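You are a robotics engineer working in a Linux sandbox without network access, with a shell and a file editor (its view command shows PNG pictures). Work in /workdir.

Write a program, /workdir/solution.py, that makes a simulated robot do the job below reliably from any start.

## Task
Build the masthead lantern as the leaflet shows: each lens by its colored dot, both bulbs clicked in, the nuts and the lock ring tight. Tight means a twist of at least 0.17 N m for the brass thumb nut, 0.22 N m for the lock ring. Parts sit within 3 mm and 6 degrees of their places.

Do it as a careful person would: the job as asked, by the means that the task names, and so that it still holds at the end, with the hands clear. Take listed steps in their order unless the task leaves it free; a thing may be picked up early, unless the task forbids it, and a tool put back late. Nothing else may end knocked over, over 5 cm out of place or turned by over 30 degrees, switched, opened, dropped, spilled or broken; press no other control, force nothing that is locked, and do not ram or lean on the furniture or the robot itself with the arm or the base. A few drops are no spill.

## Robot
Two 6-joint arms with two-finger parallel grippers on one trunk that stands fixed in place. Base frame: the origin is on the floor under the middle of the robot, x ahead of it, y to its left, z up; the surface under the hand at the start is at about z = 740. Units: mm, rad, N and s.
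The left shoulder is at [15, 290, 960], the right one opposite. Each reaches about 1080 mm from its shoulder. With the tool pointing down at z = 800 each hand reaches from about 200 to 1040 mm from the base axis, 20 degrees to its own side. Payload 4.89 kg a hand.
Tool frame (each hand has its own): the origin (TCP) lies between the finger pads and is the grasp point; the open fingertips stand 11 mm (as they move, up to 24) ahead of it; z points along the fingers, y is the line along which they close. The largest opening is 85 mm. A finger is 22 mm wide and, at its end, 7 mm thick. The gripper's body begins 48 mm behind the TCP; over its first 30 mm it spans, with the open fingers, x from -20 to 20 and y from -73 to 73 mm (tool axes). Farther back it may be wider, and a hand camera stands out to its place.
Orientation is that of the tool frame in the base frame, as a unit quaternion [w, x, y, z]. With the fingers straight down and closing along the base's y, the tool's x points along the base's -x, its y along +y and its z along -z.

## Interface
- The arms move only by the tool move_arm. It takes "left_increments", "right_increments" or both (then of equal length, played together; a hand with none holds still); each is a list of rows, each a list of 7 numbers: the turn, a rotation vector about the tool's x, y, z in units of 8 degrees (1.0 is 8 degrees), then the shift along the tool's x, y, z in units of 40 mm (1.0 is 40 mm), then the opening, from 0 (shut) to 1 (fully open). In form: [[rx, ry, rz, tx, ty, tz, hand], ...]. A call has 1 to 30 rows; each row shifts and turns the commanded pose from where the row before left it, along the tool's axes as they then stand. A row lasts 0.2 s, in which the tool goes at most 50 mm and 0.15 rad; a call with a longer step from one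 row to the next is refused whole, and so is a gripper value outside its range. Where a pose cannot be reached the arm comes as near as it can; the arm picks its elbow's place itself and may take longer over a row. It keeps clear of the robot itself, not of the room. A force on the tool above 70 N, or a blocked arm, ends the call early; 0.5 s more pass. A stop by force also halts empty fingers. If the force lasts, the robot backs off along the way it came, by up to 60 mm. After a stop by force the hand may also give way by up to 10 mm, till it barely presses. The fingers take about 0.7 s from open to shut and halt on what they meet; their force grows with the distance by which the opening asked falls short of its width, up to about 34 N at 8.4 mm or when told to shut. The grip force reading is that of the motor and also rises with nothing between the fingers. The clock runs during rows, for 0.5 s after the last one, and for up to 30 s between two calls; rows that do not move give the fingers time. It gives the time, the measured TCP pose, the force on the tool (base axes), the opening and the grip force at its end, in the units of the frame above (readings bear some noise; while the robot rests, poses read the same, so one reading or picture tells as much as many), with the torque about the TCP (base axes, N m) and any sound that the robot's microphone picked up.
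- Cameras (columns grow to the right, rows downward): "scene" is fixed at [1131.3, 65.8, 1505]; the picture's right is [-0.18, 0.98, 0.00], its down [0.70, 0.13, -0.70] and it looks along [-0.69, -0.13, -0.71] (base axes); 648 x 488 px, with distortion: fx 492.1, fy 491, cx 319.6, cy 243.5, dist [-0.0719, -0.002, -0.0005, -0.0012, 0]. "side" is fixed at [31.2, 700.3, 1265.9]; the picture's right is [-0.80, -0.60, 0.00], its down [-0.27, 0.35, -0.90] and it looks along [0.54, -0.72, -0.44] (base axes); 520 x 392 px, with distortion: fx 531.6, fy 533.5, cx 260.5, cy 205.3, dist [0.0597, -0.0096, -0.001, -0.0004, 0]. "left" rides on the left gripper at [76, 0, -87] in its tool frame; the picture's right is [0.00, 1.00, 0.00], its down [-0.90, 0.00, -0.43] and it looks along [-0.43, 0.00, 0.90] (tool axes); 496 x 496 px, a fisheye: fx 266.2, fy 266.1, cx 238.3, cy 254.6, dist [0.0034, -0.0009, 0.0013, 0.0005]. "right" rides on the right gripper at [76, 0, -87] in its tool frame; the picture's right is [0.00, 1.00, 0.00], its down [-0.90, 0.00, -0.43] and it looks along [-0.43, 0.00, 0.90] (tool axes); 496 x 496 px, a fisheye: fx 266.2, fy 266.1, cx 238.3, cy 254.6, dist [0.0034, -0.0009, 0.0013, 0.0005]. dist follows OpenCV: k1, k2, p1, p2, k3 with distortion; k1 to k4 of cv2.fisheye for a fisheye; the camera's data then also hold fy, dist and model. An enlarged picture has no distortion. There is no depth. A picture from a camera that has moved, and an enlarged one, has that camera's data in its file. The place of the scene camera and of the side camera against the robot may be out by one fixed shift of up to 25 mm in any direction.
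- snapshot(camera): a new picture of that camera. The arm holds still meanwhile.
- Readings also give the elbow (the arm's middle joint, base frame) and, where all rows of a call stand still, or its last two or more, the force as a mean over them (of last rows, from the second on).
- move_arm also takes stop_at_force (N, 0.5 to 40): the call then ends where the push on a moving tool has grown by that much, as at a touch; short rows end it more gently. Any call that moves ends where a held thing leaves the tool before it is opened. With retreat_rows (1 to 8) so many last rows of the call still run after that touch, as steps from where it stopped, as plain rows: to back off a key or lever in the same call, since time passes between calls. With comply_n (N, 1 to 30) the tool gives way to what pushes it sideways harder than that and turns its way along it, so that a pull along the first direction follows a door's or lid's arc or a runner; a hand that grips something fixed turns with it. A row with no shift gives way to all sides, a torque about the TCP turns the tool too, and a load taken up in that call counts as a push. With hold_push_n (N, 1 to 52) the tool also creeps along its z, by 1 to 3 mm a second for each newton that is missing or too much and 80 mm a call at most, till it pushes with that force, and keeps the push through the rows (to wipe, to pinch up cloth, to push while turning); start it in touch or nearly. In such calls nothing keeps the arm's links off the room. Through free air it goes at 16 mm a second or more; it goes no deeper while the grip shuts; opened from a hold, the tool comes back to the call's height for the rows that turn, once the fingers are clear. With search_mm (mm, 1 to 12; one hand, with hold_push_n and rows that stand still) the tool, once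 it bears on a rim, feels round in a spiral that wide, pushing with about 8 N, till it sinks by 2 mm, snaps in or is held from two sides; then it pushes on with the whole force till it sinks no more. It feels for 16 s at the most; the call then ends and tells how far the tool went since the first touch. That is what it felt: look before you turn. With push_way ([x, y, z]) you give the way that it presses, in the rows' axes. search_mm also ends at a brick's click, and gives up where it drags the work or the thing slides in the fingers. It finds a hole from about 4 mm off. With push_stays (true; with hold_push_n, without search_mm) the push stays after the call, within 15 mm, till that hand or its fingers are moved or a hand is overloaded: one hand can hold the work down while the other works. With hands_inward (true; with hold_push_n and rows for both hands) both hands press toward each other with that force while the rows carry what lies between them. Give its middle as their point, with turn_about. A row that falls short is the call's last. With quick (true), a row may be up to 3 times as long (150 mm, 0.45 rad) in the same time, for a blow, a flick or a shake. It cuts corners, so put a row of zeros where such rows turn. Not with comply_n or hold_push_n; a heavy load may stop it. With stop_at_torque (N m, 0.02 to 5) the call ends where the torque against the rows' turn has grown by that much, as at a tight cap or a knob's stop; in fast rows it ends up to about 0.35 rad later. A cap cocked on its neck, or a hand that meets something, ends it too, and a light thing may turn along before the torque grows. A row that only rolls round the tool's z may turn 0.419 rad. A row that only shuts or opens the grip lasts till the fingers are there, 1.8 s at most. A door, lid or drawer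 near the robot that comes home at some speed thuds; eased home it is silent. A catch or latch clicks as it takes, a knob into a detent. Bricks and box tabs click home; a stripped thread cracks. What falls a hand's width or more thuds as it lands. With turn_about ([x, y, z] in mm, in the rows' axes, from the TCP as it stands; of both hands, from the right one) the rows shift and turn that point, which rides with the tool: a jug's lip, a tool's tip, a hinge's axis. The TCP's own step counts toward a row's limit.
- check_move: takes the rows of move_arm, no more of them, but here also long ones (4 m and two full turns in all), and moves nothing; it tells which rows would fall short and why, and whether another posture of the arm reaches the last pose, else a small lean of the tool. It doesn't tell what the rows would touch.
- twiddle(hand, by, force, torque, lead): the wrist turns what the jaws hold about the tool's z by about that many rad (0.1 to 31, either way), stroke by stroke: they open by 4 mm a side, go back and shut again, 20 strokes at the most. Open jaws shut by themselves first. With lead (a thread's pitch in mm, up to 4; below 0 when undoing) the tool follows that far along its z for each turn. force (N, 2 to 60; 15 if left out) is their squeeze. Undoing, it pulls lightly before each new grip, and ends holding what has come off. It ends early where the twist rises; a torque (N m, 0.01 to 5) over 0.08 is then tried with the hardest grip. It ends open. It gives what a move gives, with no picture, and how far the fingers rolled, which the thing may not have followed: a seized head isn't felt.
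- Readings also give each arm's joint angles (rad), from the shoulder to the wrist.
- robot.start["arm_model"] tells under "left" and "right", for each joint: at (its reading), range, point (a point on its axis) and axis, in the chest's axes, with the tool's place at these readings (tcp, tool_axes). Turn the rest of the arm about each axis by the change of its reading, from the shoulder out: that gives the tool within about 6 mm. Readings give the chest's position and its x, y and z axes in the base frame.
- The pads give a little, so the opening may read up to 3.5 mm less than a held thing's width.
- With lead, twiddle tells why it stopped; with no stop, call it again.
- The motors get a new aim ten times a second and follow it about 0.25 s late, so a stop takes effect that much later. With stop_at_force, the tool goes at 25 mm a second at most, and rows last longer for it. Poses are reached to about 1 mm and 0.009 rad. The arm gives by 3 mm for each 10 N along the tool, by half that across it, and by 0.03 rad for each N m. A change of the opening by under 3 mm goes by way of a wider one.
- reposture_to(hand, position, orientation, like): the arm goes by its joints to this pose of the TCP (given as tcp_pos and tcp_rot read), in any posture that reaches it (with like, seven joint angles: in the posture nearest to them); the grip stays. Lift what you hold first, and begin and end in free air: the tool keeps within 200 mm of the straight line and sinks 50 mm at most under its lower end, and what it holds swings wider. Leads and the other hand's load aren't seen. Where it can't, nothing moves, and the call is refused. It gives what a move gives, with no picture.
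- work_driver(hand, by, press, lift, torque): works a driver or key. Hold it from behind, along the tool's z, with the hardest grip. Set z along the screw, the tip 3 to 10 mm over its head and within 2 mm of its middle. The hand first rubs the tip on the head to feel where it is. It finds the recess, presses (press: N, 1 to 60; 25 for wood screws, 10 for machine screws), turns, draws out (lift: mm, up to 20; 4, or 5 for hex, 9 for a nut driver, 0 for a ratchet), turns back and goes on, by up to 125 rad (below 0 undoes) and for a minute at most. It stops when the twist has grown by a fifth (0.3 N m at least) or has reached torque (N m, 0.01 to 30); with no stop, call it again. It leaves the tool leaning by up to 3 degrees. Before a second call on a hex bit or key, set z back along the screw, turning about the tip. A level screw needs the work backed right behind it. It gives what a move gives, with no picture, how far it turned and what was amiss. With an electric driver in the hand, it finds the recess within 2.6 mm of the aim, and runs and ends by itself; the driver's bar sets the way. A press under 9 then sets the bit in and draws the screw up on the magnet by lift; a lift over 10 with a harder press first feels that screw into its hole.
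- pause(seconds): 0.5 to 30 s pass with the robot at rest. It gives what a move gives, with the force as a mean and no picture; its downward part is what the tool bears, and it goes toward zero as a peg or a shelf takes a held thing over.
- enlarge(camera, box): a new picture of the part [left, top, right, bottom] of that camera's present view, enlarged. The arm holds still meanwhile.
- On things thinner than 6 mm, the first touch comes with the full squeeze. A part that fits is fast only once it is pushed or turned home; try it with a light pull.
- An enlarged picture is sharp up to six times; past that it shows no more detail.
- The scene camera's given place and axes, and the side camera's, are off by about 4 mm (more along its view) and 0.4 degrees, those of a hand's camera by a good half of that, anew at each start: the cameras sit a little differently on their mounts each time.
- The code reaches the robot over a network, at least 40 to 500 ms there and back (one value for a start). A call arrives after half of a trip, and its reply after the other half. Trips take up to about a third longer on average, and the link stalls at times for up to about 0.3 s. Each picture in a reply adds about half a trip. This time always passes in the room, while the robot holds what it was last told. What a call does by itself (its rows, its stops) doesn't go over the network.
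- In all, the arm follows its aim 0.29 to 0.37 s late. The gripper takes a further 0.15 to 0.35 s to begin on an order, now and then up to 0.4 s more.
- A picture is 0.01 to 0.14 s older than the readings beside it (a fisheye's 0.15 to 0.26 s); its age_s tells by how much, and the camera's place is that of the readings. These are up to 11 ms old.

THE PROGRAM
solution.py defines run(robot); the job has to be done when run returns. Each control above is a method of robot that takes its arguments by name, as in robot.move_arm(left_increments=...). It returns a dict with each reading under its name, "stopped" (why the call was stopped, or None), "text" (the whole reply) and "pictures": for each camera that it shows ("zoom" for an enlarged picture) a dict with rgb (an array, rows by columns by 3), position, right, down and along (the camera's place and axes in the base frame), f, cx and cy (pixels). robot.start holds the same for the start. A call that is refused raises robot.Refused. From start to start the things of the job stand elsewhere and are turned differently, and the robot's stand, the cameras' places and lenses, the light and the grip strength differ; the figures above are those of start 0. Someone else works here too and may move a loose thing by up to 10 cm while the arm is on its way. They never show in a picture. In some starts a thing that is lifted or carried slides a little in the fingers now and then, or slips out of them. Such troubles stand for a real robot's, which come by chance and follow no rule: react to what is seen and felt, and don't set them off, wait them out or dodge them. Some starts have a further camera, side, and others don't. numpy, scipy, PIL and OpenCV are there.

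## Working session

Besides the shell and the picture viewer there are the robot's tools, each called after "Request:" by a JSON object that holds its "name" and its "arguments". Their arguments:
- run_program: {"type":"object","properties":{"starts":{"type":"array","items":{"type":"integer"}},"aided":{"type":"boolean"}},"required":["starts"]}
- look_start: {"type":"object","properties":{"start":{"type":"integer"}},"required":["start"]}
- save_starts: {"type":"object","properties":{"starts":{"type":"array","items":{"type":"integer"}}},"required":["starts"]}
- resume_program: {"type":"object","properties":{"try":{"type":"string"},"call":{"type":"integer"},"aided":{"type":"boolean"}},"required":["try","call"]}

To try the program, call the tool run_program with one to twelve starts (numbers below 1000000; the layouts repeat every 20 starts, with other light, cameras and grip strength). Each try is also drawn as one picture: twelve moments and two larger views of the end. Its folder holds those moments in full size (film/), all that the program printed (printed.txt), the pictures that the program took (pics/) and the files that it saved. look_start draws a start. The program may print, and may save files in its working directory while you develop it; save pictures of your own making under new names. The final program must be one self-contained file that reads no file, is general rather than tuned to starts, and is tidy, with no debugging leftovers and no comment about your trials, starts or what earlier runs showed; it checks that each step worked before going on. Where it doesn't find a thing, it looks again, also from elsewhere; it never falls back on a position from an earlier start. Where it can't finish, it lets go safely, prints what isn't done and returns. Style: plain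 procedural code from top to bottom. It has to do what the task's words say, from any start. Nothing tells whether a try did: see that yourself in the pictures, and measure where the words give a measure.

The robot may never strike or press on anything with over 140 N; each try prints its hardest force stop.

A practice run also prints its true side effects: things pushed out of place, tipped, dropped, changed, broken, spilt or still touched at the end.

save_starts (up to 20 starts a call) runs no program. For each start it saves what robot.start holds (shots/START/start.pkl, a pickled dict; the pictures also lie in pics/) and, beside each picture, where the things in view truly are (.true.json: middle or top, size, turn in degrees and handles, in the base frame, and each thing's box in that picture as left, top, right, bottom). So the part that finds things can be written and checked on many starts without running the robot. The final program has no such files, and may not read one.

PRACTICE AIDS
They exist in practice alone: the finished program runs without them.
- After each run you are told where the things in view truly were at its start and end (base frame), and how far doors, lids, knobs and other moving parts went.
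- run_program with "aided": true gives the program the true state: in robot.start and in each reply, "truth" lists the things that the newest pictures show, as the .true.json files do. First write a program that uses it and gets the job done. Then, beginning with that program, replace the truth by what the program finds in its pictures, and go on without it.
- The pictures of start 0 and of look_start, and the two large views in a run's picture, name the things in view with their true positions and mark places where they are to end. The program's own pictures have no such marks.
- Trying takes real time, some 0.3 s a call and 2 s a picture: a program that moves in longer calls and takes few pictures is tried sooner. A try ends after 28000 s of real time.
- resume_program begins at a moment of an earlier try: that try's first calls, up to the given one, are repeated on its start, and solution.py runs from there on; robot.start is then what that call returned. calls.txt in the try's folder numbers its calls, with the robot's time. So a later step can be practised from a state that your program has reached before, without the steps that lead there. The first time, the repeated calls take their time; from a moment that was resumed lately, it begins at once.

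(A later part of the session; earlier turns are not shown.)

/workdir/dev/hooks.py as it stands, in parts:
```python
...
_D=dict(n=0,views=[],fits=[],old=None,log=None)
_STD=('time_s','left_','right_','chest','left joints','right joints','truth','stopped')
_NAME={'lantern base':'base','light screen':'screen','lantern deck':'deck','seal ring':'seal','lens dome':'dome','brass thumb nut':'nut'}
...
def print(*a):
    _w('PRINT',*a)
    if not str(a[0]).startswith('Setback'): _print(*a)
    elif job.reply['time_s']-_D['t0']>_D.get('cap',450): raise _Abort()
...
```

```bash
cd /workdir && W=330 ./lg 016_start24 3 'FIT|SIGHT|VIEW' | awk '$1>225 || /^PRINT/' | grep -vE " 10[67][0-9]\.[0-9]?\] .*w [0-9.]+ $" | tail -48 | sed -E 's/ F \[[^]]*\]//' ; ./lg 016_start24 3 | grep -A22 'VIEW 47' | grep FIT | sort -k4,4r | head -3; ./sv 016_start24 0.9 45 47f 50f 46
```

```text
290 t539 look_down/travel l [463.3 249.5 1067.5] y0.5 w 2.9 ['hardest press of base, trunk or arm so far: 317 N', 'stops so far: 2']
292 t542 look_down/travel l [756.4 248.6 1069.] y-0.1 w 2.9 ['hardest press of base, trunk or arm so far: 317 N', 'stops so far: 2']
294 t545 look_down/travel l [758. 531.9 1072.7] y-0.2 w 2.9 ['hardest press of base, trunk or arm so far: 317 N', 'stops so far: 2']
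296 t549 look_down/travel l [464.3 529.4 1067.4] y0.3 w 2.9 ['hardest press of base, trunk or arm so far: 317 N', 'stops so far: 2']
298 t551 park/travel l [421.6 598.9 1002.2] y-0.2 w 2.9 ['hardest press of base, trunk or arm so far: 317 N', 'stops so far: 2']
299 t555 look_down/travel r [465.6 -30.4 1071.2] y-0.0 w 58.9 ['hardest press of base, trunk or arm so far: 317 N', 'stops so far: 2']
301 t558 look_down/travel r [758.6 -31.3 1069.4] y-0.0 w 58.9 ['hardest press of base, trunk or arm so far: 317 N', 'stops so far: 2']
303 t561 look_down/travel r [754.9 -308.5 1070.8] y-0.0 w 58.9 ['hardest press of base, trunk or arm so far: 317 N', 'stops so far: 2']
305 t565 look_down/travel r [464.1 -310.4 1066.8] y-0.0 w 58.9 ['hardest press of base, trunk or arm so far: 317 N', 'stops so far: 2']
307 t571 park/travel r [421.4 -499.4 1001.3] y-0.0 w 58.9 ['hardest press of base, trunk or arm so far: 317 N', 'stops so far: 2']
308 t575 look_down/travel l [638. 242.5 923.] y-0.2 w 2.9 ['hardest press of base, trunk or arm so far: 317 N', 'stops so far: 2']
311 t580 look_down/travel l [636.7 536.2 926.8] y0.2 w 2.9 ['hardest press of base, trunk or arm so far: 317 N', 'stops so far: 2']
314 t583 look_down/travel l [926.3 531.9 926.1] y0.2 w 2.9 ['hardest press of base, trunk or arm so far: 317 N', 'stops so far: 2']
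317 t587 look_down/travel l [601.2 547.8 924.6] y-0.3 w 2.9 ['hardest press of base, trunk or arm so far: 317 N', 'stops so far: 2']
320 t592 look_down/travel l [472.5 174.9 922.6] y0.1 w 2.9 ['hardest press of base, trunk or arm so far: 317 N', 'stops so far: 2']
323 t595 look_down/travel l [395. 207.6 1071.5] y0.1 w 2.9 ['hardest press of base, trunk or arm so far: 317 N', 'stops so far: 2']
325 t598 look_down/travel l [615.8 210.8 1070.6] y0.1 w 2.9 ['hardest press of base, trunk or arm so far: 317 N', 'stops so far: 2']
327 t601 look_down/travel l [838.3 207.9 1068.6] y0.1 w 2.9 ['hardest press of base, trunk or arm so far: 317 N', 'stops so far: 2']
329 t604 look_down/travel l [836.2 421. 1070.9] y-0.5 w 2.9 ['hardest press of base, trunk or arm so far: 317 N', 'stops so far: 2']
331 t606 look_down/travel l [615.6 418. 1069.6] y-0.1 w 2.9 ['hardest press of base, trunk or arm so far: 317 N', 'stops so far: 2']
333 t609 look_down/travel l [396.7 419.4 1069.8] y0.3 w 2.9 ['hardest press of base, trunk or arm so far: 317 N', 'stops so far: 2']
335 t612 look_down/travel l [395.9 631.3 1070.] y-0.1 w 2.9 ['hardest press of base, trunk or arm so far: 317 N', 'stops so far: 2']
337 t615 look_down/travel l [615.8 628.3 1070.1] y-0.0 w 2.9 ['hardest press of base, trunk or arm so far: 317 N', 'stops so far: 2']
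339 t618 look_down/travel l [837.9 629.5 1069.4] y0.0 w 2.9 ['hardest press of base, trunk or arm so far: 317 N', 'stops so far: 2']
341 t622 park/travel l [419.9 601.7 998.9] y0.0 w 2.9 ['hardest press of base, trunk or arm so far: 317 N', 'stops so far: 2']
342 t626 look_down/travel r [397.4 11.4 1070.7] y-0.0 w 58.9 ['hardest press of base, trunk or arm so far: 317 N', 'stops so far: 2']
344 t629 look_down/travel r [614.6 7.1 1067.8] y-0.0 w 58.9 ['hardest press of base, trunk or arm so far: 317 N', 'stops so far: 2']
346 t631 look_down/travel r [794.8 8.3 1066.3] y-0.0 w 58.9 ['right hand out of reach, approached as far as the arm can: row 7 (row 7: joint 3 at its end (1 is at the shoulder); short by 12.0 mm and 0.0 rad)', 'hardest press of base, trunk or arm so far: 317 N', 'stops so far: 2']
348 t634 look_down/travel r [833. -199.6 1070.8] y0.0 w 58.9 ['hardest press of base, trunk or arm so far: 317 N', 'stops so far: 2']
350 t637 look_down/travel r [617.4 -198.2 1072.5] y0.1 w 58.9 ['hardest press of base, trunk or arm so far: 317 N', 'stops so far: 2']
352 t640 look_down/travel r [395.7 -198.7 1071.] y0.1 w 58.9 ['hardest press of base, trunk or arm so far: 317 N', 'stops so far: 2']
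354 t642 look_down/travel r [395. -411.1 1071.9] y-0.2 w 58.9 ['hardest press of base, trunk or arm so far: 317 N', 'stops so far: 2']
356 t645 look_down/travel r [616.3 -411.3 1068.5] y-0.2 w 58.9 ['hardest press of base, trunk or arm so far: 317 N', 'stops so far: 2']
358 t648 look_down/travel r [835.6 -410.6 1068.6] y0.3 w 58.9 ['hardest press of base, trunk or arm so far: 317 N', 'stops so far: 2']
PRINT Setback: no screen was found.
360 t655 put_down/travel l [445.9 480.7 950.8] y0.0 w 2.9 ["left hand out of reach, approached as far as the arm can: row 7 (row 7: the arm would meet the robot's body; short by 22.0 mm and 0.122 rad)", 'hardest press of base, trunk or arm so far: 317 N', 'stops so far: 2']
361 t656 empty_hands/put_down l [445.9 480.7 950.7] y0.0 w 2.9 ["left hand out of reach, approached as far as the arm can: row 1 (row 1: the arm would meet the robot's body; short by 5.0 mm and 0.017 rad)", 'hardest press of base, trunk or arm so far: 317 N', 'stops so far: 2']
362 t657 empty_hands/put_down l [445.9 480.7 950.7] y0.0 w 2.9 ["left hand out of reach, approached as far as the arm can: row 1 (row 1: the arm would meet the robot's body; short by 5.0 mm and 0.017 rad)", 'hardest press of base, trunk or arm so far: 317 N', 'stops so far: 2']
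363 t658 empty_hands/put_down l [445.9 480.7 950.7] y0.0 w 2.9 ["left hand out of reach, approached as far as the arm can: row 1 (row 1: the arm would meet the robot's body; short by 5.0 mm and 0.017 rad)", 'hardest press of base, trunk or arm so far: 317 N', 'stops so far: 2']
364 t659 empty_hands/put_down/press l [445.8 480.7 949.2] y0.0 w 2.9 ["left hand out of reach, approached as far as the arm can: row 3 (row 3: the arm would meet the robot's body; short by 0.0 mm and 0.0 rad)", 'hardest press of base, trunk or arm so far: 317 N', 'stops so far: 2']
365 t660 empty_hands/put_down/press l [445.8 480.9 948.] y0.0 w 2.9 ["left hand out of reach, approached as far as the arm can: row 2 (row 2: the arm would meet the robot's body; short by 0.0 mm and 0.0 rad)", 'hardest press of base, trunk or arm so far: 317 N', 'stops so far: 2']
366 t662 empty_hands/put_down/press l [445.8 480.9 948.] y0.0 w 2.9 ["left hand out of reach, approached as far as the arm can: row 1 (row 1: the arm would meet the robot's body; short by 0.0 mm and 0.0 rad)", 'hardest press of base, trunk or arm so far: 317 N', 'stops so far: 2']
367 t663 put_down/release/set_opening l [445.8 480.9 948.] y0.0 w 13.9 ['heard: thud', 'hardest press of base, trunk or arm so far: 317 N', 'stops so far: 2']
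 MOVED light screen [465.0, 481.0, 916.0] 180.0 -> [308.0, 481.0, 764.0] 180.0 0
368 t665 put_down/release l [422.1 479.9 972.5] y0.0 w 13.9 ['hardest press of base, trunk or arm so far: 317 N', 'stops so far: 2']
369 t669 park/travel r [420. -498. 997.8] y-0.2 w 58.9 ['hardest press of base, trunk or arm so far: 317 N', 'stops so far: 2']
PRINT Not done: screen, red lens, green lens, white lens, deck, nut, nut, nut, slim bulb, seal, dome, lock ring.
END t 669.0 cpu 47
 FIT fetch/measure screen q0.65 [452.1 -181.5 754.1] y108.9 d [-1.9 0.5 -2.3] err [0.7 0.3 0.] tilt 91.0/90
 FIT fetch/measure screen q0.65 [452.1 -181.5 754.2] y108.3 d [-0.3 -2.1 -2.3] err [0.7 0.3 0.] tilt 91.1/90
 FIT fetch/measure screen q0.62 [452.3 -181.6 754.1] y109.2 d [0.2 -0.1 -0.] err [0.8 0.1 0.] tilt 91.0/90
```

View /workdir/tmp/a.png

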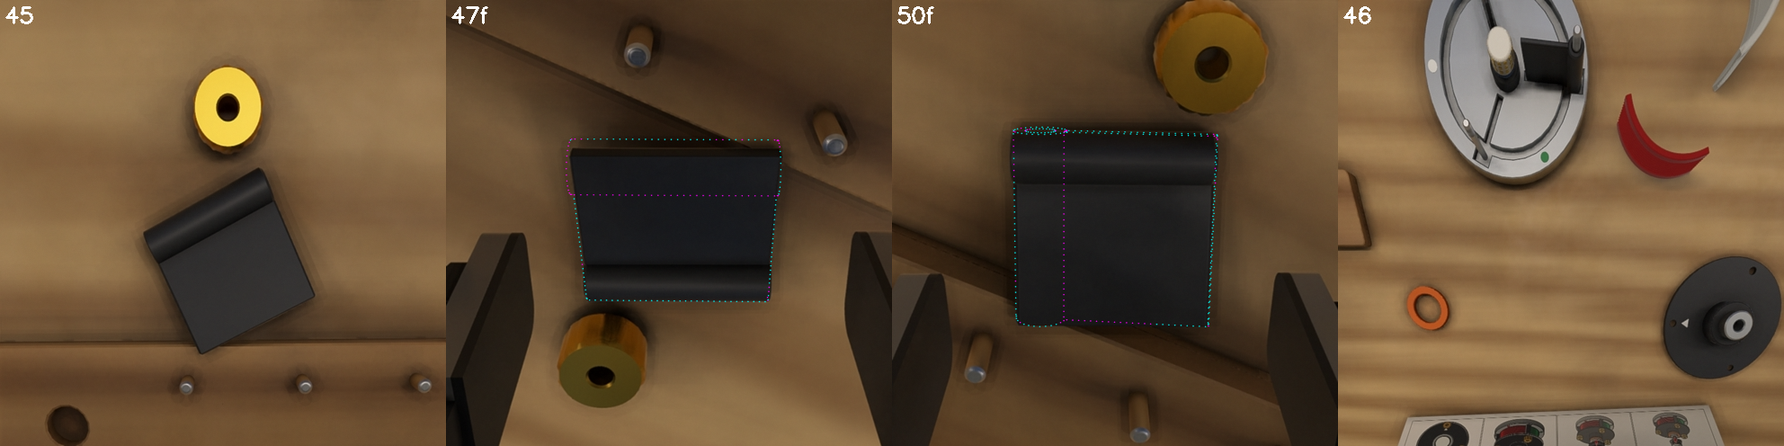

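```bash
cd /workdir && sed -i "s/'truth','stopped')/'truth','stopped','hardest','stops so')/" dev/hooks.py && W=420 ./lg 016_start24 3 'FIT|SIGHT|VIEW|servo' | sed -E "s/ F \[[^]]*\]//; s/'hardest.*//; s/out of reach, approached as far as the arm can//" | grep -B7 -A16 -m1 hand_over; tail -n +1 runs/016_start24/calls.txt | sed -n '262,266p' | cut -c1-200; python3 -c "
import pickle;s=pickle.load(open('shots/0/start.pkl','rb'));print(s['arm_model']['left'])"
```

```text
260 t477 look_down/travel r [501.7 -167.4 924.8] y-0.0 w 58.4 
262 t482 look_down/travel r [644.2 137.5 1051.4] y-0.0 w 58.4 
264 t486 fetch/travel r [410.4 -173.4 810.1] y25.8 w 58.0 
266 t488 fetch r [411.9 -174.9 818.7] y25.8 w 58.4 
267 t491 close_on/approach r [412.6 -175. 765.5] y25.8 w 58.1 
269 t495 fetch/close_on/set_opening r [411.2 -174.4 761.5] y25.8 w 48.3 
270 t496 fetch r [411.3 -174.2 777.] y25.8 w 48.3 
271 t500 hand_over/travel r [491.3 -135.7 900.8] y28.9 w 48.3 
272 t506 fetch/hand_over l [510. -67.4 962.] y-17.6 w 13.4 
275 t509 close_on/approach l [512. -97.9 926.4] y-16.7 w 13.4 
277 t512 hand_over/close_on/set_opening l [512.4 -100.6 923.7] y-16.8 w 2.9 
278 t514 hand_over/release/set_opening r [491.3 -135.7 900.8] y28.7 w 58.9 
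279 t516 hand_over/release r [491.4 -158.4 927.5] y28.8 w 58.9 
280 t517 fetch/hand_over r [491.8 -238.3 1016.9] y28.8 w 58.9 
281 t521 park/travel r [420.4 -500.8 998.8] y-0.1 w 58.9 
282 t526 put_down/travel l [515.4 20.1 887.7] y-26.4 w 2.9 STOP stopped in row 19 (left hand): the arm was blocked (forearm on something outside); the commanded pose is now the measured one ['left hand : row 19 (row 19: joint 4 at its end (1 is at the shoulder); short by 9.0 mm and 0.07 rad)', 'the left forearm leant on something, up to 321 N', 
 MOVED white lens [345.0, 293.0, 764.0] 95.0 -> [347.0, 302.0, 764.0] 99.0 0
PRINT Setback: the left arm was stopped: stopped in row 19 (left hand): the arm was blocked (forearm on something outside); the commanded pose is now the measured one.
283 t527 put_down/travel l [516.9 23.7 891.2] y-26.1 w 2.9 STOP stopped in row 3 (left hand): the arm was blocked (forearm on something outside); the commanded pose is now the measured one ['left hand : row 3 (row 3: joint 4 at its end (1 is at the shoulder); short by 12.0 mm and 0.105 rad)', 'the left forearm leant on something, up to 88 N', 
284 t532 look_down/travel l [501.6 -167.1 926.2] y-0.1 w 2.9 ['the left forearm leant on something, up to 8 N', 
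287 t535 look_down/travel l [521.7 -145.5 924.6] y-0.1 w 2.9 [
290 t539 look_down/travel l [463.3 249.5 1067.5] y0.5 w 2.9 [
292 t542 look_down/travel l [756.4 248.6 1069.] y-0.1 w 2.9 [
294 t545 look_down/travel l [758. 531.9 1072.7] y-0.2 w 2.9 [
262 481.5 s move_arm
263 481.5 s enlarge
264 486.0 s move_arm
265 486.1 s enlarge
266 488.0 s move_arm
{'at': [0.33283, 0.17767, 0.0, 1.50674, 1.68477, 1.57062, 0.33336], 'range': [[-2.96706, 2.96706], [-1.65806, 1.95477], [0.0, 0.0], [0.03491, 2.86234], [-1.15192, 4.76475], [-2.96706, 2.96706], [-3.05433, 3.05433]], 'point': [[60.0, 420.0, 0.0], [14.9, 289.6, 0.0], [14.9, 289.6, 0.0], [128.7, 388.8, 418.3], [496.8, 261.6, 373.8], [455.3, 141.6, 373.8], [549.9, 108.9, 273.9]], 'axis': [[0.0, 0.0, -1.0], [0.3267, 0.9451, 0.0], [0.0, 0.0, 0.0], [0.3267, 0.9451, 0.0], [-0.3267, -0.9451, 0.0], [0.9451, -0.3267, 0.0004], [-0.0003, 0.0003, 1.0]], 'slides': [False, False, False, False, False, False, False], 'tcp': [549.9, 108.8, 131.8], 'tool_axes': [[-1.0, -0.0006, -0.0003], [-0.0006, 1.0, -0.0003], [0.0003, -0.0003, -1.0]]}
```

```bash
cd /workdir && sed -i 's|s/ Mz \[-0-9.\]+//|s/ Mz [-0-9.]+//; s/stopped in row [0-9]+ \\([a-z]+ hand\\): //; s/out of reach, approached as far as the arm can//; s/the force on the tool changed.*/FORCE/; /press\|STOP/!s/ F \\[[^]]*\\]//|' lg; ./lg 016_start22 2 'servo/move|travel|VIEW' | tail -18; ./lg 016_start22 6 'servo/move|travel|insert/move|approach/move|is_seated' | grep -v 'measure.*q0.[0-4]' | head -60
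```

```text
 FIT line_up/check_hold screen q0.64 [520.3 138.2 827.7] y-96.0 d [-0.1 -1.8 3.3] err [-0.4 -0.7 -3.5] tilt 2.3/0
122 t209 insert l [518. 118.6 881.] y-96.0 w 2.9 
123 t210 insert/approach l [517.9 118.6 874.9] y-96.0 w 2.9 
125 t218 insert/press l [517.6 119.2 819.6] y-96.0 F [0.4, -0.1, 0.2] w 2.9 
126 t222 insert/press l [517.8 119.1 803.5] y-96.0 F [-0.7, 1.0, 5.7] w 2.9 
127 t224 release/set_opening l [517.8 119. 803.6] y-96.0 w 13.6 
128 t226 release l [518.1 119.1 836.5] y-96.0 w 13.6 
 FIT is_seated/track_lantern base q0.53 [513.8 80.1 740.] y-28.6 d [0.2 0.8 -0.] err [-0.5 0.2 -0.3]
 FIT is_seated/track_lantern base q0.53 [513.8 80.1 740.] y-28.6 d [-2.8 0.8 -0.] err [-0.5 0.2 -0.3]
 FIT is_seated/track_lantern base q0.53 [513.8 80.1 740.] y-28.6 d [-1.3 -1.8 -0.] err [-0.5 0.3 -0.3]
 FIT is_seated/track_lantern base q0.53 [513.8 80.1 740.] y-28.6 d [1.7 -1.8 -0.] err [-0.5 0.2 -0.3]
 FIT is_seated/track_lantern base q0.47 [513. 79. 740.] y-28.2 d [2.4 -0.2 -0.] err [-1.3 -0.8 -0.3]
 FIT is_seated/track_lantern base q0.48 [513. 78.7 740.] y-27.9 d [0.8 2.1 0.] err [-1.4 -1.1 -0.3]
 FIT is_seated/track_lantern base q0.47 [513.1 79.2 740.] y-28.4 d [-2. 2.6 -0.] err [-1.2 -0.6 -0.3]
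 FIT is_seated screen q0.68 [519.4 138.9 757.5] y-96.3 d [-0.9 -1.2 3.5] err [-0.6 -1. 3.5]
 FIT is_seated screen q0.68 [519.4 138.9 757.6] y-96.3 d [-0.9 -1.2 -0.4] err [-0.6 -1. 3.6]
 FIT is_seated screen q0.46 [519.5 138.8 766.] y-96.5 d [-0.8 -1.3 4.] err [-0.5 -1.1 12.]
PRINT not seen seated screen
STEP 6 white lens t 391.8 cpu 17
 SIGHT white lens 8 0.69 [369. 240.] err [1.1 0.2 -0.2] | 0.18 [828. 276.] err [459.9 36.3 -8.5] tilt 90.0/0 | 0.14 [460. 88.] err [92. -151.5 -0.2] | 0.13 [839. -110.] e
224 VIEW 68 fetch/find/look_down
 SIGHT white lens 1 0.79 [368. 240.] err [-0.4 0.4 -0.2]
 MOVED white lens [368.0, 240.0, 764.0] 163.0 -> [357.0, 183.0, 764.0] 164.0 0
226 VIEW 69 fetch
PRINT Setback: the white lens is not where it was seen.
228 VIEW 70 fetch/find/look_down
 SIGHT white lens 1 0.56 [357. 183.] err [0.4 0.1 -0.2]
230 VIEW 71 fetch/find/look_down
 SIGHT white lens 1 0.76 [357. 183.] err [0.3 0.1 -0.2]
232 VIEW 72 fetch
 FIT fetch/measure white lens q0.77 [344.4 186.5 739.7] y164.5 d [-0.4 -0.1 -0.3] err [-0.1 0. -0.5]
 FIT fetch/measure white lens q0.77 [344.4 186.5 739.7] y164.5 d [-0.4 -0.2 -7.3] err [-0.1 0. -0.5]
 FIT fetch/measure white lens q0.77 [344.4 186.5 739.8] y164.5 d [-0.5 -0.2 -14.2] err [-0.1 0. -0.4]
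 FIT fetch/measure white lens q0.77 [344.4 186.5 739.7] y164.5 d [0. 0. 0.] err [-0.1 0. -0.5]
 FIT fetch/measure white lens q0.62 [343.5 183.5 739.8] y168.0 d [0.3 2.3 0.1] err [-0.8 -2.2 -0.4]
 FIT fetch/measure white lens q0.57 [345.2 190.1 740.2] y160.5 d [-0.9 -1.5 0.5] err [0.4 2.8 0.]
 FIT fetch/measure white lens q0.58 [342.5 176.7 739.7] y175.4 d [-0.1 0.8 0.] err [-1.6 -7.4 -0.5]
 FIT fetch/measure white lens q0.55 [347.3 194.9 740.9] y154.6 d [-1.1 -1.6 1.3] err [2. 6.4 0.7]
 FIT fetch/measure white lens q0.98 [344.1 186.4 740.] y164.9 d [-0.3 -0. -0.] err [-0.4 0.1 -0.2]
235 t426 fetch/close_on/set_opening r [344.2 186.3 789.9] y74.7 w 5.9 
236 VIEW 73 fetch/check_hold
 FIT fetch/check_hold white lens q0.90 [343.4 187.3 740.] y164.7 d [-0.5 0.9 0.] err [0.1 0.9 -0.3] tilt 0.4/0
237 t428 fetch r [344.1 186.6 805.] y74.8 w 5.9 
239 VIEW 74 insert/line_up
 FIT line_up/track_lantern base q0.61 [513.5 79.8 740.] y-28.6 d [-0. -0.4 -0.] err [-0.8 -0. -0.3]
240 VIEW 75 insert/line_up/check_hold
 FIT line_up/check_hold white lens q0.58 [466.4 107.1 829.5] y151.4 d [0.5 1.1 -2.8] err [0.5 0.2 -2.7] tilt 1.8/0
 FIT line_up/check_hold white lens q0.62 [466.6 107.4 828.7] y151.4 d [0.7 1.4 -0.1] err [0.6 0.4 -3.5] tilt 1.9/0
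 FIT line_up/check_hold white lens q0.62 [466.7 107.5 828.1] y151.4 d [0.8 1.5 2.8] err [0.7 0.5 -4.1] tilt 2.1/0
244 t442 insert/press r [466.6 105.5 804.6] y61.3 F [-0.5, -1.1, 5.0] w 5.9 
247 VIEW 76 insert/line_up
 FIT line_up/track_lantern base q0.65 [513.9 79.5 740.] y-28.7 d [0.3 -0.3 0.] err [-0.5 -0.3 -0.3]
248 VIEW 77 insert/line_up/check_hold
 FIT line_up/check_hold white lens q0.64 [465.8 104.7 830.6] y151.4 d [0. 0.1 -0.4] err [0.1 -0.3 -4.5] tilt 0.4/1
 FIT line_up/check_hold white lens q0.50 [466.3 105.5 828.1] y151.5 d [0.5 1. 0.6] err [0.2 -0.1 -7.] tilt 1.4/1
 FIT line_up/check_hold white lens q0.50 [466.3 105.6 827.6] y151.5 d [0.6 1.2 3.6] err [0.3 0. -7.5] tilt 1.4/1
259 t467 insert/press r [467.4 105.5 804.5] y61.4 F [-1.9, -1.4, 6.3] w 5.9 
260 t484 insert/press r [461.9 102.3 803.8] y63.8 F [4.3, -1.1, 6.3] w 5.9 ['the right tool went since the first touch: [-5.2, -3.4, -0.6]']
 MOVED lantern base [514.0, 80.0, 779.0] 61.0 -> [511.0, 78.0, 779.0] 61.0 0
 MOVED light screen [518.0, 122.0, 778.0] 84.0 -> [515.0, 120.0, 778.0] 84.0 0
 MOVED light screen [550.0, 60.0, 778.0] -28.0 -> [547.0, 59.0, 778.0] -29.0 0
 MOVED red lens [553.0, 101.0, 778.0] 27.0 -> [550.0, 99.0, 778.0] 27.0 0
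 MOVED green lens [518.0, 34.0, 778.0] -84.0 -> [515.0, 33.0, 778.0] -84.0 0
 MOVED wide bulb [514.0, 80.0, 779.0] 94.0 -> [511.0, 78.0, 779.0] 94.0 0
263 VIEW 78 insert/line_up
 FIT line_up/track_lantern base q0.59 [510.4 78. 740.] y-28.5 d [-3.5 -1.5 -0.] err [0. 0.2 -0.3]
264 VIEW 79 insert/line_up/check_hold
 FIT line_up/check_hold white lens q0.73 [466.7 104.9 831.6] y151.3 d [0.2 0.4 -0.2] err [0.9 0.7 -4.6] tilt 0.3/0
 FIT line_up/check_hold white lens q0.73 [466.7 105. 831.3] y151.3 d [0.3 0.6 3.] err [1. 0.7 -4.9] tilt 0.4/0
 FIT line_up/check_hold white lens q0.50 [467.5 106.3 827.8] y151.3 d [1. 1.9 3.] err [1.3 1.3 -8.3] tilt 2.3/0
268 t501 insert/press r [463.3 103.2 803.9] y61.9 F [-1.0, -1.2, 6.3] w 5.9 
269 t511 insert/press r [461.1 102.2 804.] y63.6 F [-0.1, 0.7, 1.0] w 5.9 STOP it sank and bears again, or is held from two sides; the commanded pose is now the measured 
PRINT Setback: the white lens does not go down on its seat.
272 t520 empty_hands/put_down r [343.3 185.3 803.7] y75.0 w 5.9 
273 t524 empty_hands/put_down/press r [343.7 185.4 789.8] y75.0 F [0.7, -0.9, 2.9] w 5.9 
274 t526 put_down/release/set_opening r [343.7 185.2 788.2] y75.0 w 16.9 
275 t528 put_down/release r [344.7 185.7 822.8] y75.0 w 16.9 
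277 VIEW 80 fetch/find/look_down
```

```bash
cd /workdir && ./lg 016_start22 7 'servo/move|travel|insert/move|approach/move|is_seated' | uniq -w 30 | head -24; ./lg 016_start31 7 'servo/move|travel|insert/move|approach/move|is_seated' | uniq -w 30 | head -20;  ./lg 016_start31 7 | grep -E 'SIGHT|VIEW.*fetch$'
```

```text
STEP 7 deck t 566.2 cpu 25
 SIGHT deck 8 0.44 [592. 345.] err [1.9 -1.4 -0.9]
300 VIEW 87 fetch/find/look_down
 SIGHT deck 1 0.56 [590. 346.] err [-0.5 0.1 -0.9]
302 VIEW 88 fetch
 FIT fetch/measure deck q0.67 [590.2 346.5 739.8] y-37.7 d [0.3 0.4 -0.2] err [-0.1 0.8 -1.1]
 FIT fetch/measure deck q0.66 [590.2 346.6 739.8] y-37.7 d [0.2 0.6 -14.2] err [-0.1 0.8 -1.1]
 FIT fetch/measure deck q0.67 [590.2 346.6 739.8] y-36.6 d [0. 0. -0.] err [-0.1 0.8 -1.1]
 FIT fetch/measure deck q0.68 [590.2 346.6 739.8] y-28.3 d [1.5 2.6 0.] err [-0.1 0.7 -1.1]
 FIT fetch/measure deck q0.67 [590.2 346.6 739.8] y-36.5 d [-1.5 2.6 0.] err [-0.1 0.8 -1.1]
 FIT fetch/measure deck q0.76 [590.2 346.6 740.] y-36.6 d [0. 0.1 -0.] err [-0.1 0.9 -0.9]
305 t587 fetch/close_on/set_opening l [589.8 346.7 770.2] y-6.9 w 47.5 
306 VIEW 89 fetch/check_hold
 FIT fetch/check_hold deck q0.76 [590.4 346.9 740.] y-36.9 d [0.2 0.4 -0.] err [0. 0.3 -0.9] tilt 0.3/0
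307 t589 fetch l [590.4 346.9 785.4] y-6.8 w 47.5 
309 VIEW 90 insert/line_up
 FIT line_up/track_lantern base q0.64 [510.3 77.7 740.] y-28.1 d [0.3 0.1 -0.] err [-0.1 -0.1 -0.3]
310 VIEW 91 insert/line_up/check_hold
 FIT line_up/check_hold deck q0.74 [600. 81.2 870.1] y-28.4 d [0.2 0.2 0.] err [0.5 0.3 -0.8] tilt 0.4/0
317 t604 insert/press l [510.2 76.6 847.7] y1.6 F [-1.9, 1.1, 4.5] w 47.5 
318 t607 insert/press l [510.2 76.8 847.7] y1.6 F [-0.7, 0.5, 2.6] w 47.5 
321 VIEW 92 insert/line_up
 FIT line_up/track_lantern base q0.66 [510.3 77.9 740.] y-28.3 d [-0. 0.2 -0.] err [-0.1 0.1 -0.3]
322 VIEW 93 insert/line_up/check_hold
STEP 7 deck t 850.8 cpu 27
 SIGHT deck 8 0.37 [668. 370.] err [0.6 -0.7 -0.9]
371 VIEW 102 fetch/find/look_down
 SIGHT deck 1 0.69 [667. 371.] err [-0.3 -0.2 -0.9]
373 VIEW 103 fetch
 FIT fetch/measure deck q0.69 [666.8 370.6 739.9] y-127.9 d [-0.3 -0.2 -0.1] err [0. -0.1 -1.]
 FIT fetch/measure deck q0.78 [666.5 370.5 740.] y-127.8 d [-0.2 -0.1 0.] err [-0.2 -0.2 -0.9]
376 t876 fetch/close_on/set_opening l [666.6 370.6 770.8] y-7.8 w 48.3 
377 VIEW 104 fetch/check_hold
 FIT fetch/check_hold deck q0.75 [666.3 370.6 740.] y-127.8 d [-0.3 -0.2 -0.] err [-0.5 -0.2 -0.9] tilt 0.3/0
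378 t878 fetch l [666.8 370.8 784.9] y-7.9 w 48.3 
380 VIEW 105 insert/line_up
 FIT line_up/track_lantern base q0.62 [618.9 88.7 740.] y9.6 d [0.1 -0.2 0.] err [-0.5 -0.4 -0.3]
381 VIEW 106 insert/line_up/check_hold
 FIT line_up/check_hold deck q0.77 [561.2 159.2 874.1] y9.9 d [0.2 -0.1 0.2] err [-0.1 -0.7 0.2] tilt 0.3/0
388 t900 insert/press l [619. 88.3 848.3] y129.3 F [-0.7, 1.0, 4.6] w 48.3 
389 t903 insert/press l [619.1 88.3 848.3] y129.3 F [-0.4, 0.5, 3.6] w 48.3 
392 VIEW 107 insert/line_up
 FIT line_up/track_lantern base q0.61 [619.1 88.9 740.] y9.6 d [0.2 0.3 0.] err [-0.3 -0.1 -0.3]
393 VIEW 108 insert/line_up/check_hold
 SIGHT deck 8 0.37 [668. 370.] err [0.6 -0.7 -0.9]
 SIGHT deck 1 0.69 [667. 371.] err [-0.3 -0.2 -0.9]
373 VIEW 103 fetch
 SIGHT deck 1 0.67 [667. 371.] err [-0.8 0. -0.9]
421 VIEW 112 fetch
 SIGHT deck 1 0.67 [669. 371.] err [-1. 0.2 -0.9]
473 VIEW 121 fetch
 SIGHT deck 1 0.74 [669. 371.] err [-0.3 -0.1 -0.9]
520 VIEW 130 fetch
```

```bash
cd /workdir && ls && wc -l dev/src/*.py && cat dev/src/a_shapes.py dev/src/b_fit.py
```

```text
data
dev
lg
pics
py
runs
shots
sm
solution.py
start0
sv
tmp
  210 dev/src/a_shapes.py
  141 dev/src/b_fit.py
  160 dev/src/c_find.py
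  182 dev/src/d_move.py
  494 dev/src/e_task.py
 1187 total
"""Builds the masthead lantern with two arms and their hand cameras.

Lengths are in mm and angles in rad. A pose is a 4 x 4 matrix. A part's own frame has its
origin in its foot and its z pointing to its top.
"""
from collections import namedtuple
from contextlib import suppress
from functools import cache
from types import SimpleNamespace

import cv2
import numpy as np
from numpy import pi, radians
from numpy.linalg import inv, norm
from scipy.fft import fft2, ifft2, next_fast_len
from scipy.optimize import least_squares
from scipy.spatial.transform import Rotation

# ---------------------------------------------------------------- poses


def shift(x=0.0, y=0.0, z=0.0):
    pose = np.eye(4)
    pose[:3, 3] = x, y, z
    return pose


def turn(x=0.0, y=0.0, z=0.0):
    pose = np.eye(4)
    pose[:3, :3] = cv2.Rodrigues(np.array([x, y, z], float))[0]
    return pose


def twist(six):
    return shift(*six[3:]) @ turn(*six[:3])


def aligning(goals, directions):
    """The turn that lays the first direction on its goal and the second as near as it can."""
    frames = []
    for first, second in (goals, directions):
        axes = np.array([first, np.cross(first, second), np.cross(first, np.cross(first, second))], float)
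        frames.append(axes / norm(axes, axis=1, keepdims=True))
    pose = np.eye(4)
    pose[:3, :3] = frames[0].T @ frames[1]
    return pose


def rotvec(pose):
    return Rotation.from_matrix(pose[:3, :3]).as_rotvec()


def apply(pose, points):
    return np.asarray(points) @ pose[:3, :3].T + pose[:3, 3]


def wrap(angle):
    return (angle + pi) % (2 * pi) - pi


def yaw_of(pose):
    return np.arctan2(-pose[0, 1], pose[1, 1])


def tilt_of(pose):
    return np.arccos(np.clip(pose[2, 2], -1, 1))


def apart(a, b):
    return norm(a[:3, 3] - b[:3, 3])


# ---------------------------------------------------------------- shapes

# A solid is a piece of a tube about z. Its axis lies `out` from the origin in the direction
# `angle`, and it spans `span` to either side of that direction. With no height it is a marking.
Solid = namedtuple("Solid", "inner outer low high out angle span", defaults=(0.0, 0.0, pi))


def slab(near, far, half, low, high, angle=0.0):
    """A box, made as a narrow piece of a very wide tube."""
    wide = 1e4
    return Solid(wide + near, wide + far, low, high, -wide, angle, half / wide)


TABLE = 740.0
STUD_CIRCLE = 60.4
STUD_ANGLES = radians([0, 112.5, -112.5])
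DOT_ANGLES = {"red lens": radians(56.25), "green lens": radians(-56.25), "white lens": pi}
SHAPES = {
    "base": [Solid(0, 71.2, 0, 20.8), Solid(49.7, 58.3, 20.8, 20.8), Solid(9, 12, 20.8, 33.5),
             *[Solid(0, 2.3, 62, 77.5, STUD_CIRCLE, angle) for angle in STUD_ANGLES],
             *[Solid(0, 4, 21, 21, 64.5, angle) for angle in DOT_ANGLES.values()],
             *[Solid(0, 3, 14, 62, STUD_CIRCLE, angle) for angle in STUD_ANGLES],
             *[slab(58, 68.2, 8.2, 20.8, 20.8, angle) for angle in STUD_ANGLES]],
    "stud": [Solid(0, 2.3, 62, 77.5)],
    "wide bulb": [Solid(0, 9.5, 15.5, 34.3), Solid(0, 7.2, 0.5, 15.5)],
    "screen": [Solid(3.7, 6.5, 0, 48), slab(6, 42.5, 1.5, 0, 48)],
    "red lens": [Solid(51.6, 56.5, 0, 47.6, -54, 0, radians(49))],
    "green lens": [Solid(51.6, 56.5, 0, 47.6, -54, 0, radians(49))],
    "white lens": [Solid(51.6, 56.5, 0, 47.6, -54, 0, radians(60.3))],
    "deck": [Solid(0, 70, 0, 5), Solid(0, 24.2, 5, 29.5), Solid(5.8, 15.2, 29.5, 44.2),
             *[Solid(0, 4, 5, 5, STUD_CIRCLE, angle) for angle in STUD_ANGLES]],
    "nut": [Solid(3.85, 11.2, 0, 16)],
    "slim bulb": [Solid(0, 8, 18.5, 36.5), Solid(0, 5.1, 1, 18.5)],
    "seal": [Solid(16.2, 23.7, 0, 8)],
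    "dome": [Solid(0, 19.5, 33, 38.3), Solid(0, 21.1, 4.2, 33), Solid(0, 24, 0, 4.2)],
    "lock ring": [Solid(21.8, 28.9, 20, 22.6), Solid(25.5, 28.9, 0, 20)],
}


def along_lens(angle):
    """A step along a lens's arc."""
    return shift(-54) @ turn(z=angle) @ shift(54)


def tip_ahead(opening):
    """How far the fingertips stand ahead of the TCP."""
    return 24 - 0.924 * (57 - np.sqrt(57 ** 2 - (opening / 2 - 5) ** 2))


def hand_shape(opening):
    half, tip = opening / 2, tip_ahead(opening)
    solids = [slab(-60, 100, 38, -150, -62)]
    for side in (pi / 2, -pi / 2):
        solids += [slab(half, half + 8, 11.5, tip - 38, tip + 0.5, side),
                   slab(half + 3, half + 16, 14, tip - 50, tip - 18, side),
                   slab(half / 2 + 2, half / 2 + 52, 20, -80, tip - 44, side)]
    return solids


def solid_points(solid, radius, angle, z):
    radius, angle, z = np.broadcast_arrays(radius, angle + solid.angle, z)
    return np.stack([solid.out * np.cos(solid.angle) + radius * np.cos(angle),
                     solid.out * np.sin(solid.angle) + radius * np.sin(angle), z], -1)


@cache
def cross_sections(solid):
    """The four corners of the solid's cross-section at steps along its span."""
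    angles = np.linspace(-solid.span, solid.span, int(solid.span / 0.15) + 2)
    radii, heights = np.array([solid.inner, solid.outer] * 2), np.repeat([solid.low, solid.high], 2)
    return solid_points(solid, radii, angles[:, None], heights)


CORNERS = {name: np.vstack([cross_sections(solid).reshape(-1, 3) for solid in shape])
           for name, shape in SHAPES.items()}


def middle_of(name, pose):
    return apply(pose, (CORNERS[name].min(0) + CORNERS[name].max(0)) / 2)


@cache
def radius_of(name):
    return norm(CORNERS[name] - middle_of(name, shift()), axis=1).max()


def upside_down(name):
    return shift(z=2 * middle_of(name, shift())[2]) @ turn(x=pi)


def heights_of(name, pose):
    """The heights of the part's lowest and highest point."""
    heights = apply(pose, CORNERS[name])[:, 2]
    return heights.min(), heights.max()


def outside(shape, points):
    """About how far each point lies outside the shape; below zero inside it."""
    x, y, z = np.moveaxis(points, -1, 0)
    least = np.full(z.shape, np.inf)
    for solid in shape:
        if solid.high > solid.low:
            cos, sin = np.cos(solid.angle), np.sin(solid.angle)
            ahead, aside = x * cos + y * sin - solid.out, y * cos - x * sin
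            radius = np.sqrt(ahead ** 2 + aside ** 2)
            gap = np.maximum(radius - solid.outer, np.maximum(solid.low - z, z - solid.high))
            if solid.inner:
                gap = np.maximum(gap, solid.inner - radius)
            if solid.span < pi:
                gap = np.maximum(gap, abs(aside) * np.cos(solid.span) - ahead * np.sin(solid.span))
            least = np.minimum(least, gap)
    return least


def edge_points(shape, eye, spacing=1.5):
    """Points along the edges and the outline that a shape shows to an eye, and their directions."""
    lines = []
    for solid in shape:
        radii = {solid.inner, solid.outer} - {0}
        heights = {solid.low, solid.high}
        upward = np.linspace(solid.low, solid.high, int((solid.high - solid.low) / spacing) + 1)
        for radius in radii:
            count = max(int(2 * solid.span * radius / spacing), int(8 * solid.span)) + 2
            lines += [solid_points(solid, radius, np.linspace(-solid.span, solid.span, count), z) for z in heights]
        if solid.span < pi:
            across = np.linspace(solid.inner, solid.outer, int((solid.outer - solid.inner) / spacing) + 1)
            for end in (-solid.span, solid.span):
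                lines += [solid_points(solid, across, end, z) for z in heights]
                lines += [solid_points(solid, radius, end, upward) for radius in radii]
        x, y, _ = eye - solid_points(solid, 0, 0, 0)
        graze = np.arccos(min(1, solid.outer / max(np.hypot(x, y), 1e-6)))
        for angle in wrap(np.arctan2(y, x) - solid.angle + np.array([graze, -graze])):
            if graze and abs(angle) < solid.span:
                lines.append(solid_points(solid, solid.outer, angle, upward))
    return (np.vstack([(line[1:] + line[:-1]) / 2 for line in lines]),
            np.vstack([line[1:] - line[:-1] for line in lines]))


# ---------------------------------------------------------------- fitting shapes to pictures

# A view is a dict: the picture (rgb), the camera's pose (eye) and lens (f, centre), the hand
# that took it and that hand's pose (tool) and opening.


def project(view, points):
    seen = apply(inv(view["eye"]), points)
    return seen[..., :2] / np.maximum(seen[..., 2:], 1) * view["f"] + view["centre"]


def sample(image, pixels):
    pixels = pixels.astype(np.float32)
    return cv2.remap(image, pixels[..., 0], pixels[..., 1], cv2.INTER_LINEAR, borderMode=cv2.BORDER_REPLICATE)


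def in_picture(view, pixels):
    return ((pixels > 2) & (pixels < np.array(view["rgb"].shape[1::-1]) - 3)).all(-1)


def visible_edges(name, pose, view, others):
    """The part's edge points that neither it, the hand nor the others (shape, pose) hide."""
    eye = apply(inv(pose), view["eye"][:3, 3])
    points, directions = edge_points(SHAPES[name], eye)
    keep = np.flatnonzero(in_picture(view, project(view, apply(pose, points))))
    screens = [(SHAPES[name], pose, -0.15), *[(shape, at, 0.5) for shape, at in others],
               (hand_shape(view["opening"]), view["tool"], 0.7)]
    steps = np.r_[0.6, 1.3, np.arange(2, 20, 1.5), np.arange(20, 80, 3)]
    for shape, at, margin in screens:
        rays = eye - points[keep]
        lengths = norm(rays, axis=1, keepdims=True)
        start = np.maximum(lengths - 140, 0) if at is view["tool"] else 0
        along = points[keep, None] + rays[:, None] * ((start + steps) / lengths)[..., None]
        keep = keep[(outside(shape, apply(inv(at) @ pose, along)) > margin).all(1)]
    return points[keep], directions[keep]


def match_edges(view, pose, points, directions, reach):
    """For each edge point: the likeliest edge pixel within reach, the normal (mm per pixel), a weight."""
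    if not len(points):
        return np.zeros((0, 2)), np.zeros((0, 2)), np.zeros(0)
    world = apply(pose, points)
    pixels = project(view, world)
    along = project(view, apply(pose, points + 0.1 * directions)) - pixels
    stretch = norm(along, axis=1) + 1e-9
    along /= stretch[:, None]
    normal = along[:, ::-1] * [1, -1]
    scale = view["f"] / apply(inv(view["eye"]), world)[:, 2]
    window = np.maximum(reach * scale, 2.0)[:, None]
    offsets = np.arange(-np.ceil(window.max()) - 2, np.ceil(window.max()) + 3)
    across = pixels[:, None] + normal[:, None] * offsets[:, None]
    profile = sum(sample(view["smooth"], across + side * along[:, None]) for side in (-1.5, 0, 1.5)) / 3
    slope = norm(np.gradient(profile, axis=1), axis=2)
    sideways = norm(sample(view["smooth"], across + along[:, None])
                    - sample(view["smooth"], across - along[:, None]), axis=2) / 2
    contrast = np.maximum(slope - sideways, 0) / (profile.mean(2) + 25)
    before, here, after = slope[:, :-2], slope[:, 1:-1], slope[:, 2:]
    peaks = contrast[:, 1:-1] * ((here > before) & (here >= after) & (abs(offsets[1:-1]) <= window))
    best = np.arange(len(points)), (np.sqrt(peaks) * np.exp(-(offsets[1:-1] / window) ** 2)).argmax(1)
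    bend = np.minimum(before[best] - 2 * here[best] + after[best], -1e-6)
    found = offsets[1:-1][best[1]] + np.clip((before[best] - after[best]) / (2 * bend), -0.5, 0.5)
    weight = np.clip((peaks[best] - 0.015) / 0.04, 0, 1)
    return pixels + normal * found[:, None], normal / scale[:, None], weight


def misfit(view, pose, points, match):
    pixels, normal, _ = match
    return ((project(view, apply(pose, points)) - pixels) * normal).sum(1)


def fit(name, guess, views, doubt, reach=3.0, others=(), about=None):
    """Refines a pose on the edges in the views; gives it and the share of its edges that show.

    `doubt` is how far the guess may be off, about and along the axes of `about` (if left out,
    the room's axes at the part's middle).
    """
    about = shift(*middle_of(name, guess)) if about is None else about
    within = inv(about) @ guess
    six, doubt = np.zeros(6), np.maximum(doubt, 1e-5)
    nudges = np.diag([1e-4] * 3 + [1e-2] * 3)
    for step, window in enumerate(np.r_[np.geomspace(reach, 0.8, 6), 0.8]):
        poses = [about @ twist(six + nudge) @ within for nudge in [0, *nudges]]
        if step % 4 == 0:
            edges = [visible_edges(name, poses[0], view, others) for view in views]
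        matches = [match_edges(view, poses[0], *edge, window) for view, edge in zip(views, edges)]
        strength = np.concatenate([match[2] for match in matches])
        if len(strength) < 12:
            return guess, 0.0
        error, *nudged = [np.concatenate([misfit(view, pose, edge[0], match)
                                          for view, edge, match in zip(views, edges, matches)]) for pose in poses]
        slopes = (nudged - error).T / nudges.diagonal()
        for _ in range(4):
            weight = 5 * strength / (1 + (error / (0.35 * window)) ** 2)
            change = np.linalg.solve(slopes.T * weight @ slopes + np.diag(doubt ** -2),
                                     -slopes.T @ (weight * error) - six / doubt ** 2)
            six, error = six + change, error + slopes @ change
    return about @ twist(six) @ within, float(np.mean(strength * np.exp(-(error / 0.7) ** 2)))


def best_fit(name, guesses, *arguments, enough=0.85):
    """The best of the fits from several guesses; an earlier guess wins a near tie."""
    best = fit(name, guesses[0], *arguments)
    for guess in guesses[1:]:
        if best[1] < enough:
            best = max(best, fit(name, guess, *arguments), key=lambda result: result[1] + 0.03 * (result is best))
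    return best


def near(name, pose):
    """The pose and those beside it for which a fit could mistake it."""
    if name in DOT_ANGLES:
        return [pose @ along_lens(angle) for angle in (0, 0.1, -0.1, 0.2, -0.2)]
    return [pose] + [shift(3 * np.cos(angle), 3 * np.sin(angle)) @ pose for angle in np.arange(6) * pi / 3]


NOMINAL_MOUNT = shift(76, 0, -87) @ turn(y=radians(-25.5)) @ turn(z=pi / 2)


def fit_mount(views, base):
    """The camera's true pose on its hand, and the base's pose, from views of the base."""
    sightings = []
    for view in views:
        pose, found = fit("base", base, [view], [0, 0, 0.1, 5, 5, 5], 9)
        points, directions = visible_edges("base", pose, view, ())
        pixels, normal, weight = match_edges(view, pose, points, directions, 0.8)
        on_dot = points[:, 2] == 21
        if found > 0.4:
            sightings.append((view, points, (pixels, normal, weight * np.where(on_dot, 3, 0.3))))
    if len(sightings) < len(views) - 1:
        return None

    def errors(x):
        mount, pose = NOMINAL_MOUNT @ twist(x[:6]), base @ twist([0, 0, *x[6:], 0])
        return np.concatenate([x[:6] / [0.003, 0.003, 0.003, 2, 2, 3]] + [
            misfit({**view, "eye": view["tool"] @ mount}, pose, points, match) * np.sqrt(match[2])
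            for view, points, match in sightings])

    x = least_squares(errors, np.zeros(9), loss="soft_l1", f_scale=0.3, x_scale="jac").x
    return NOMINAL_MOUNT @ twist(x[:6]), base @ twist([0, 0, *x[6:], 0])
```

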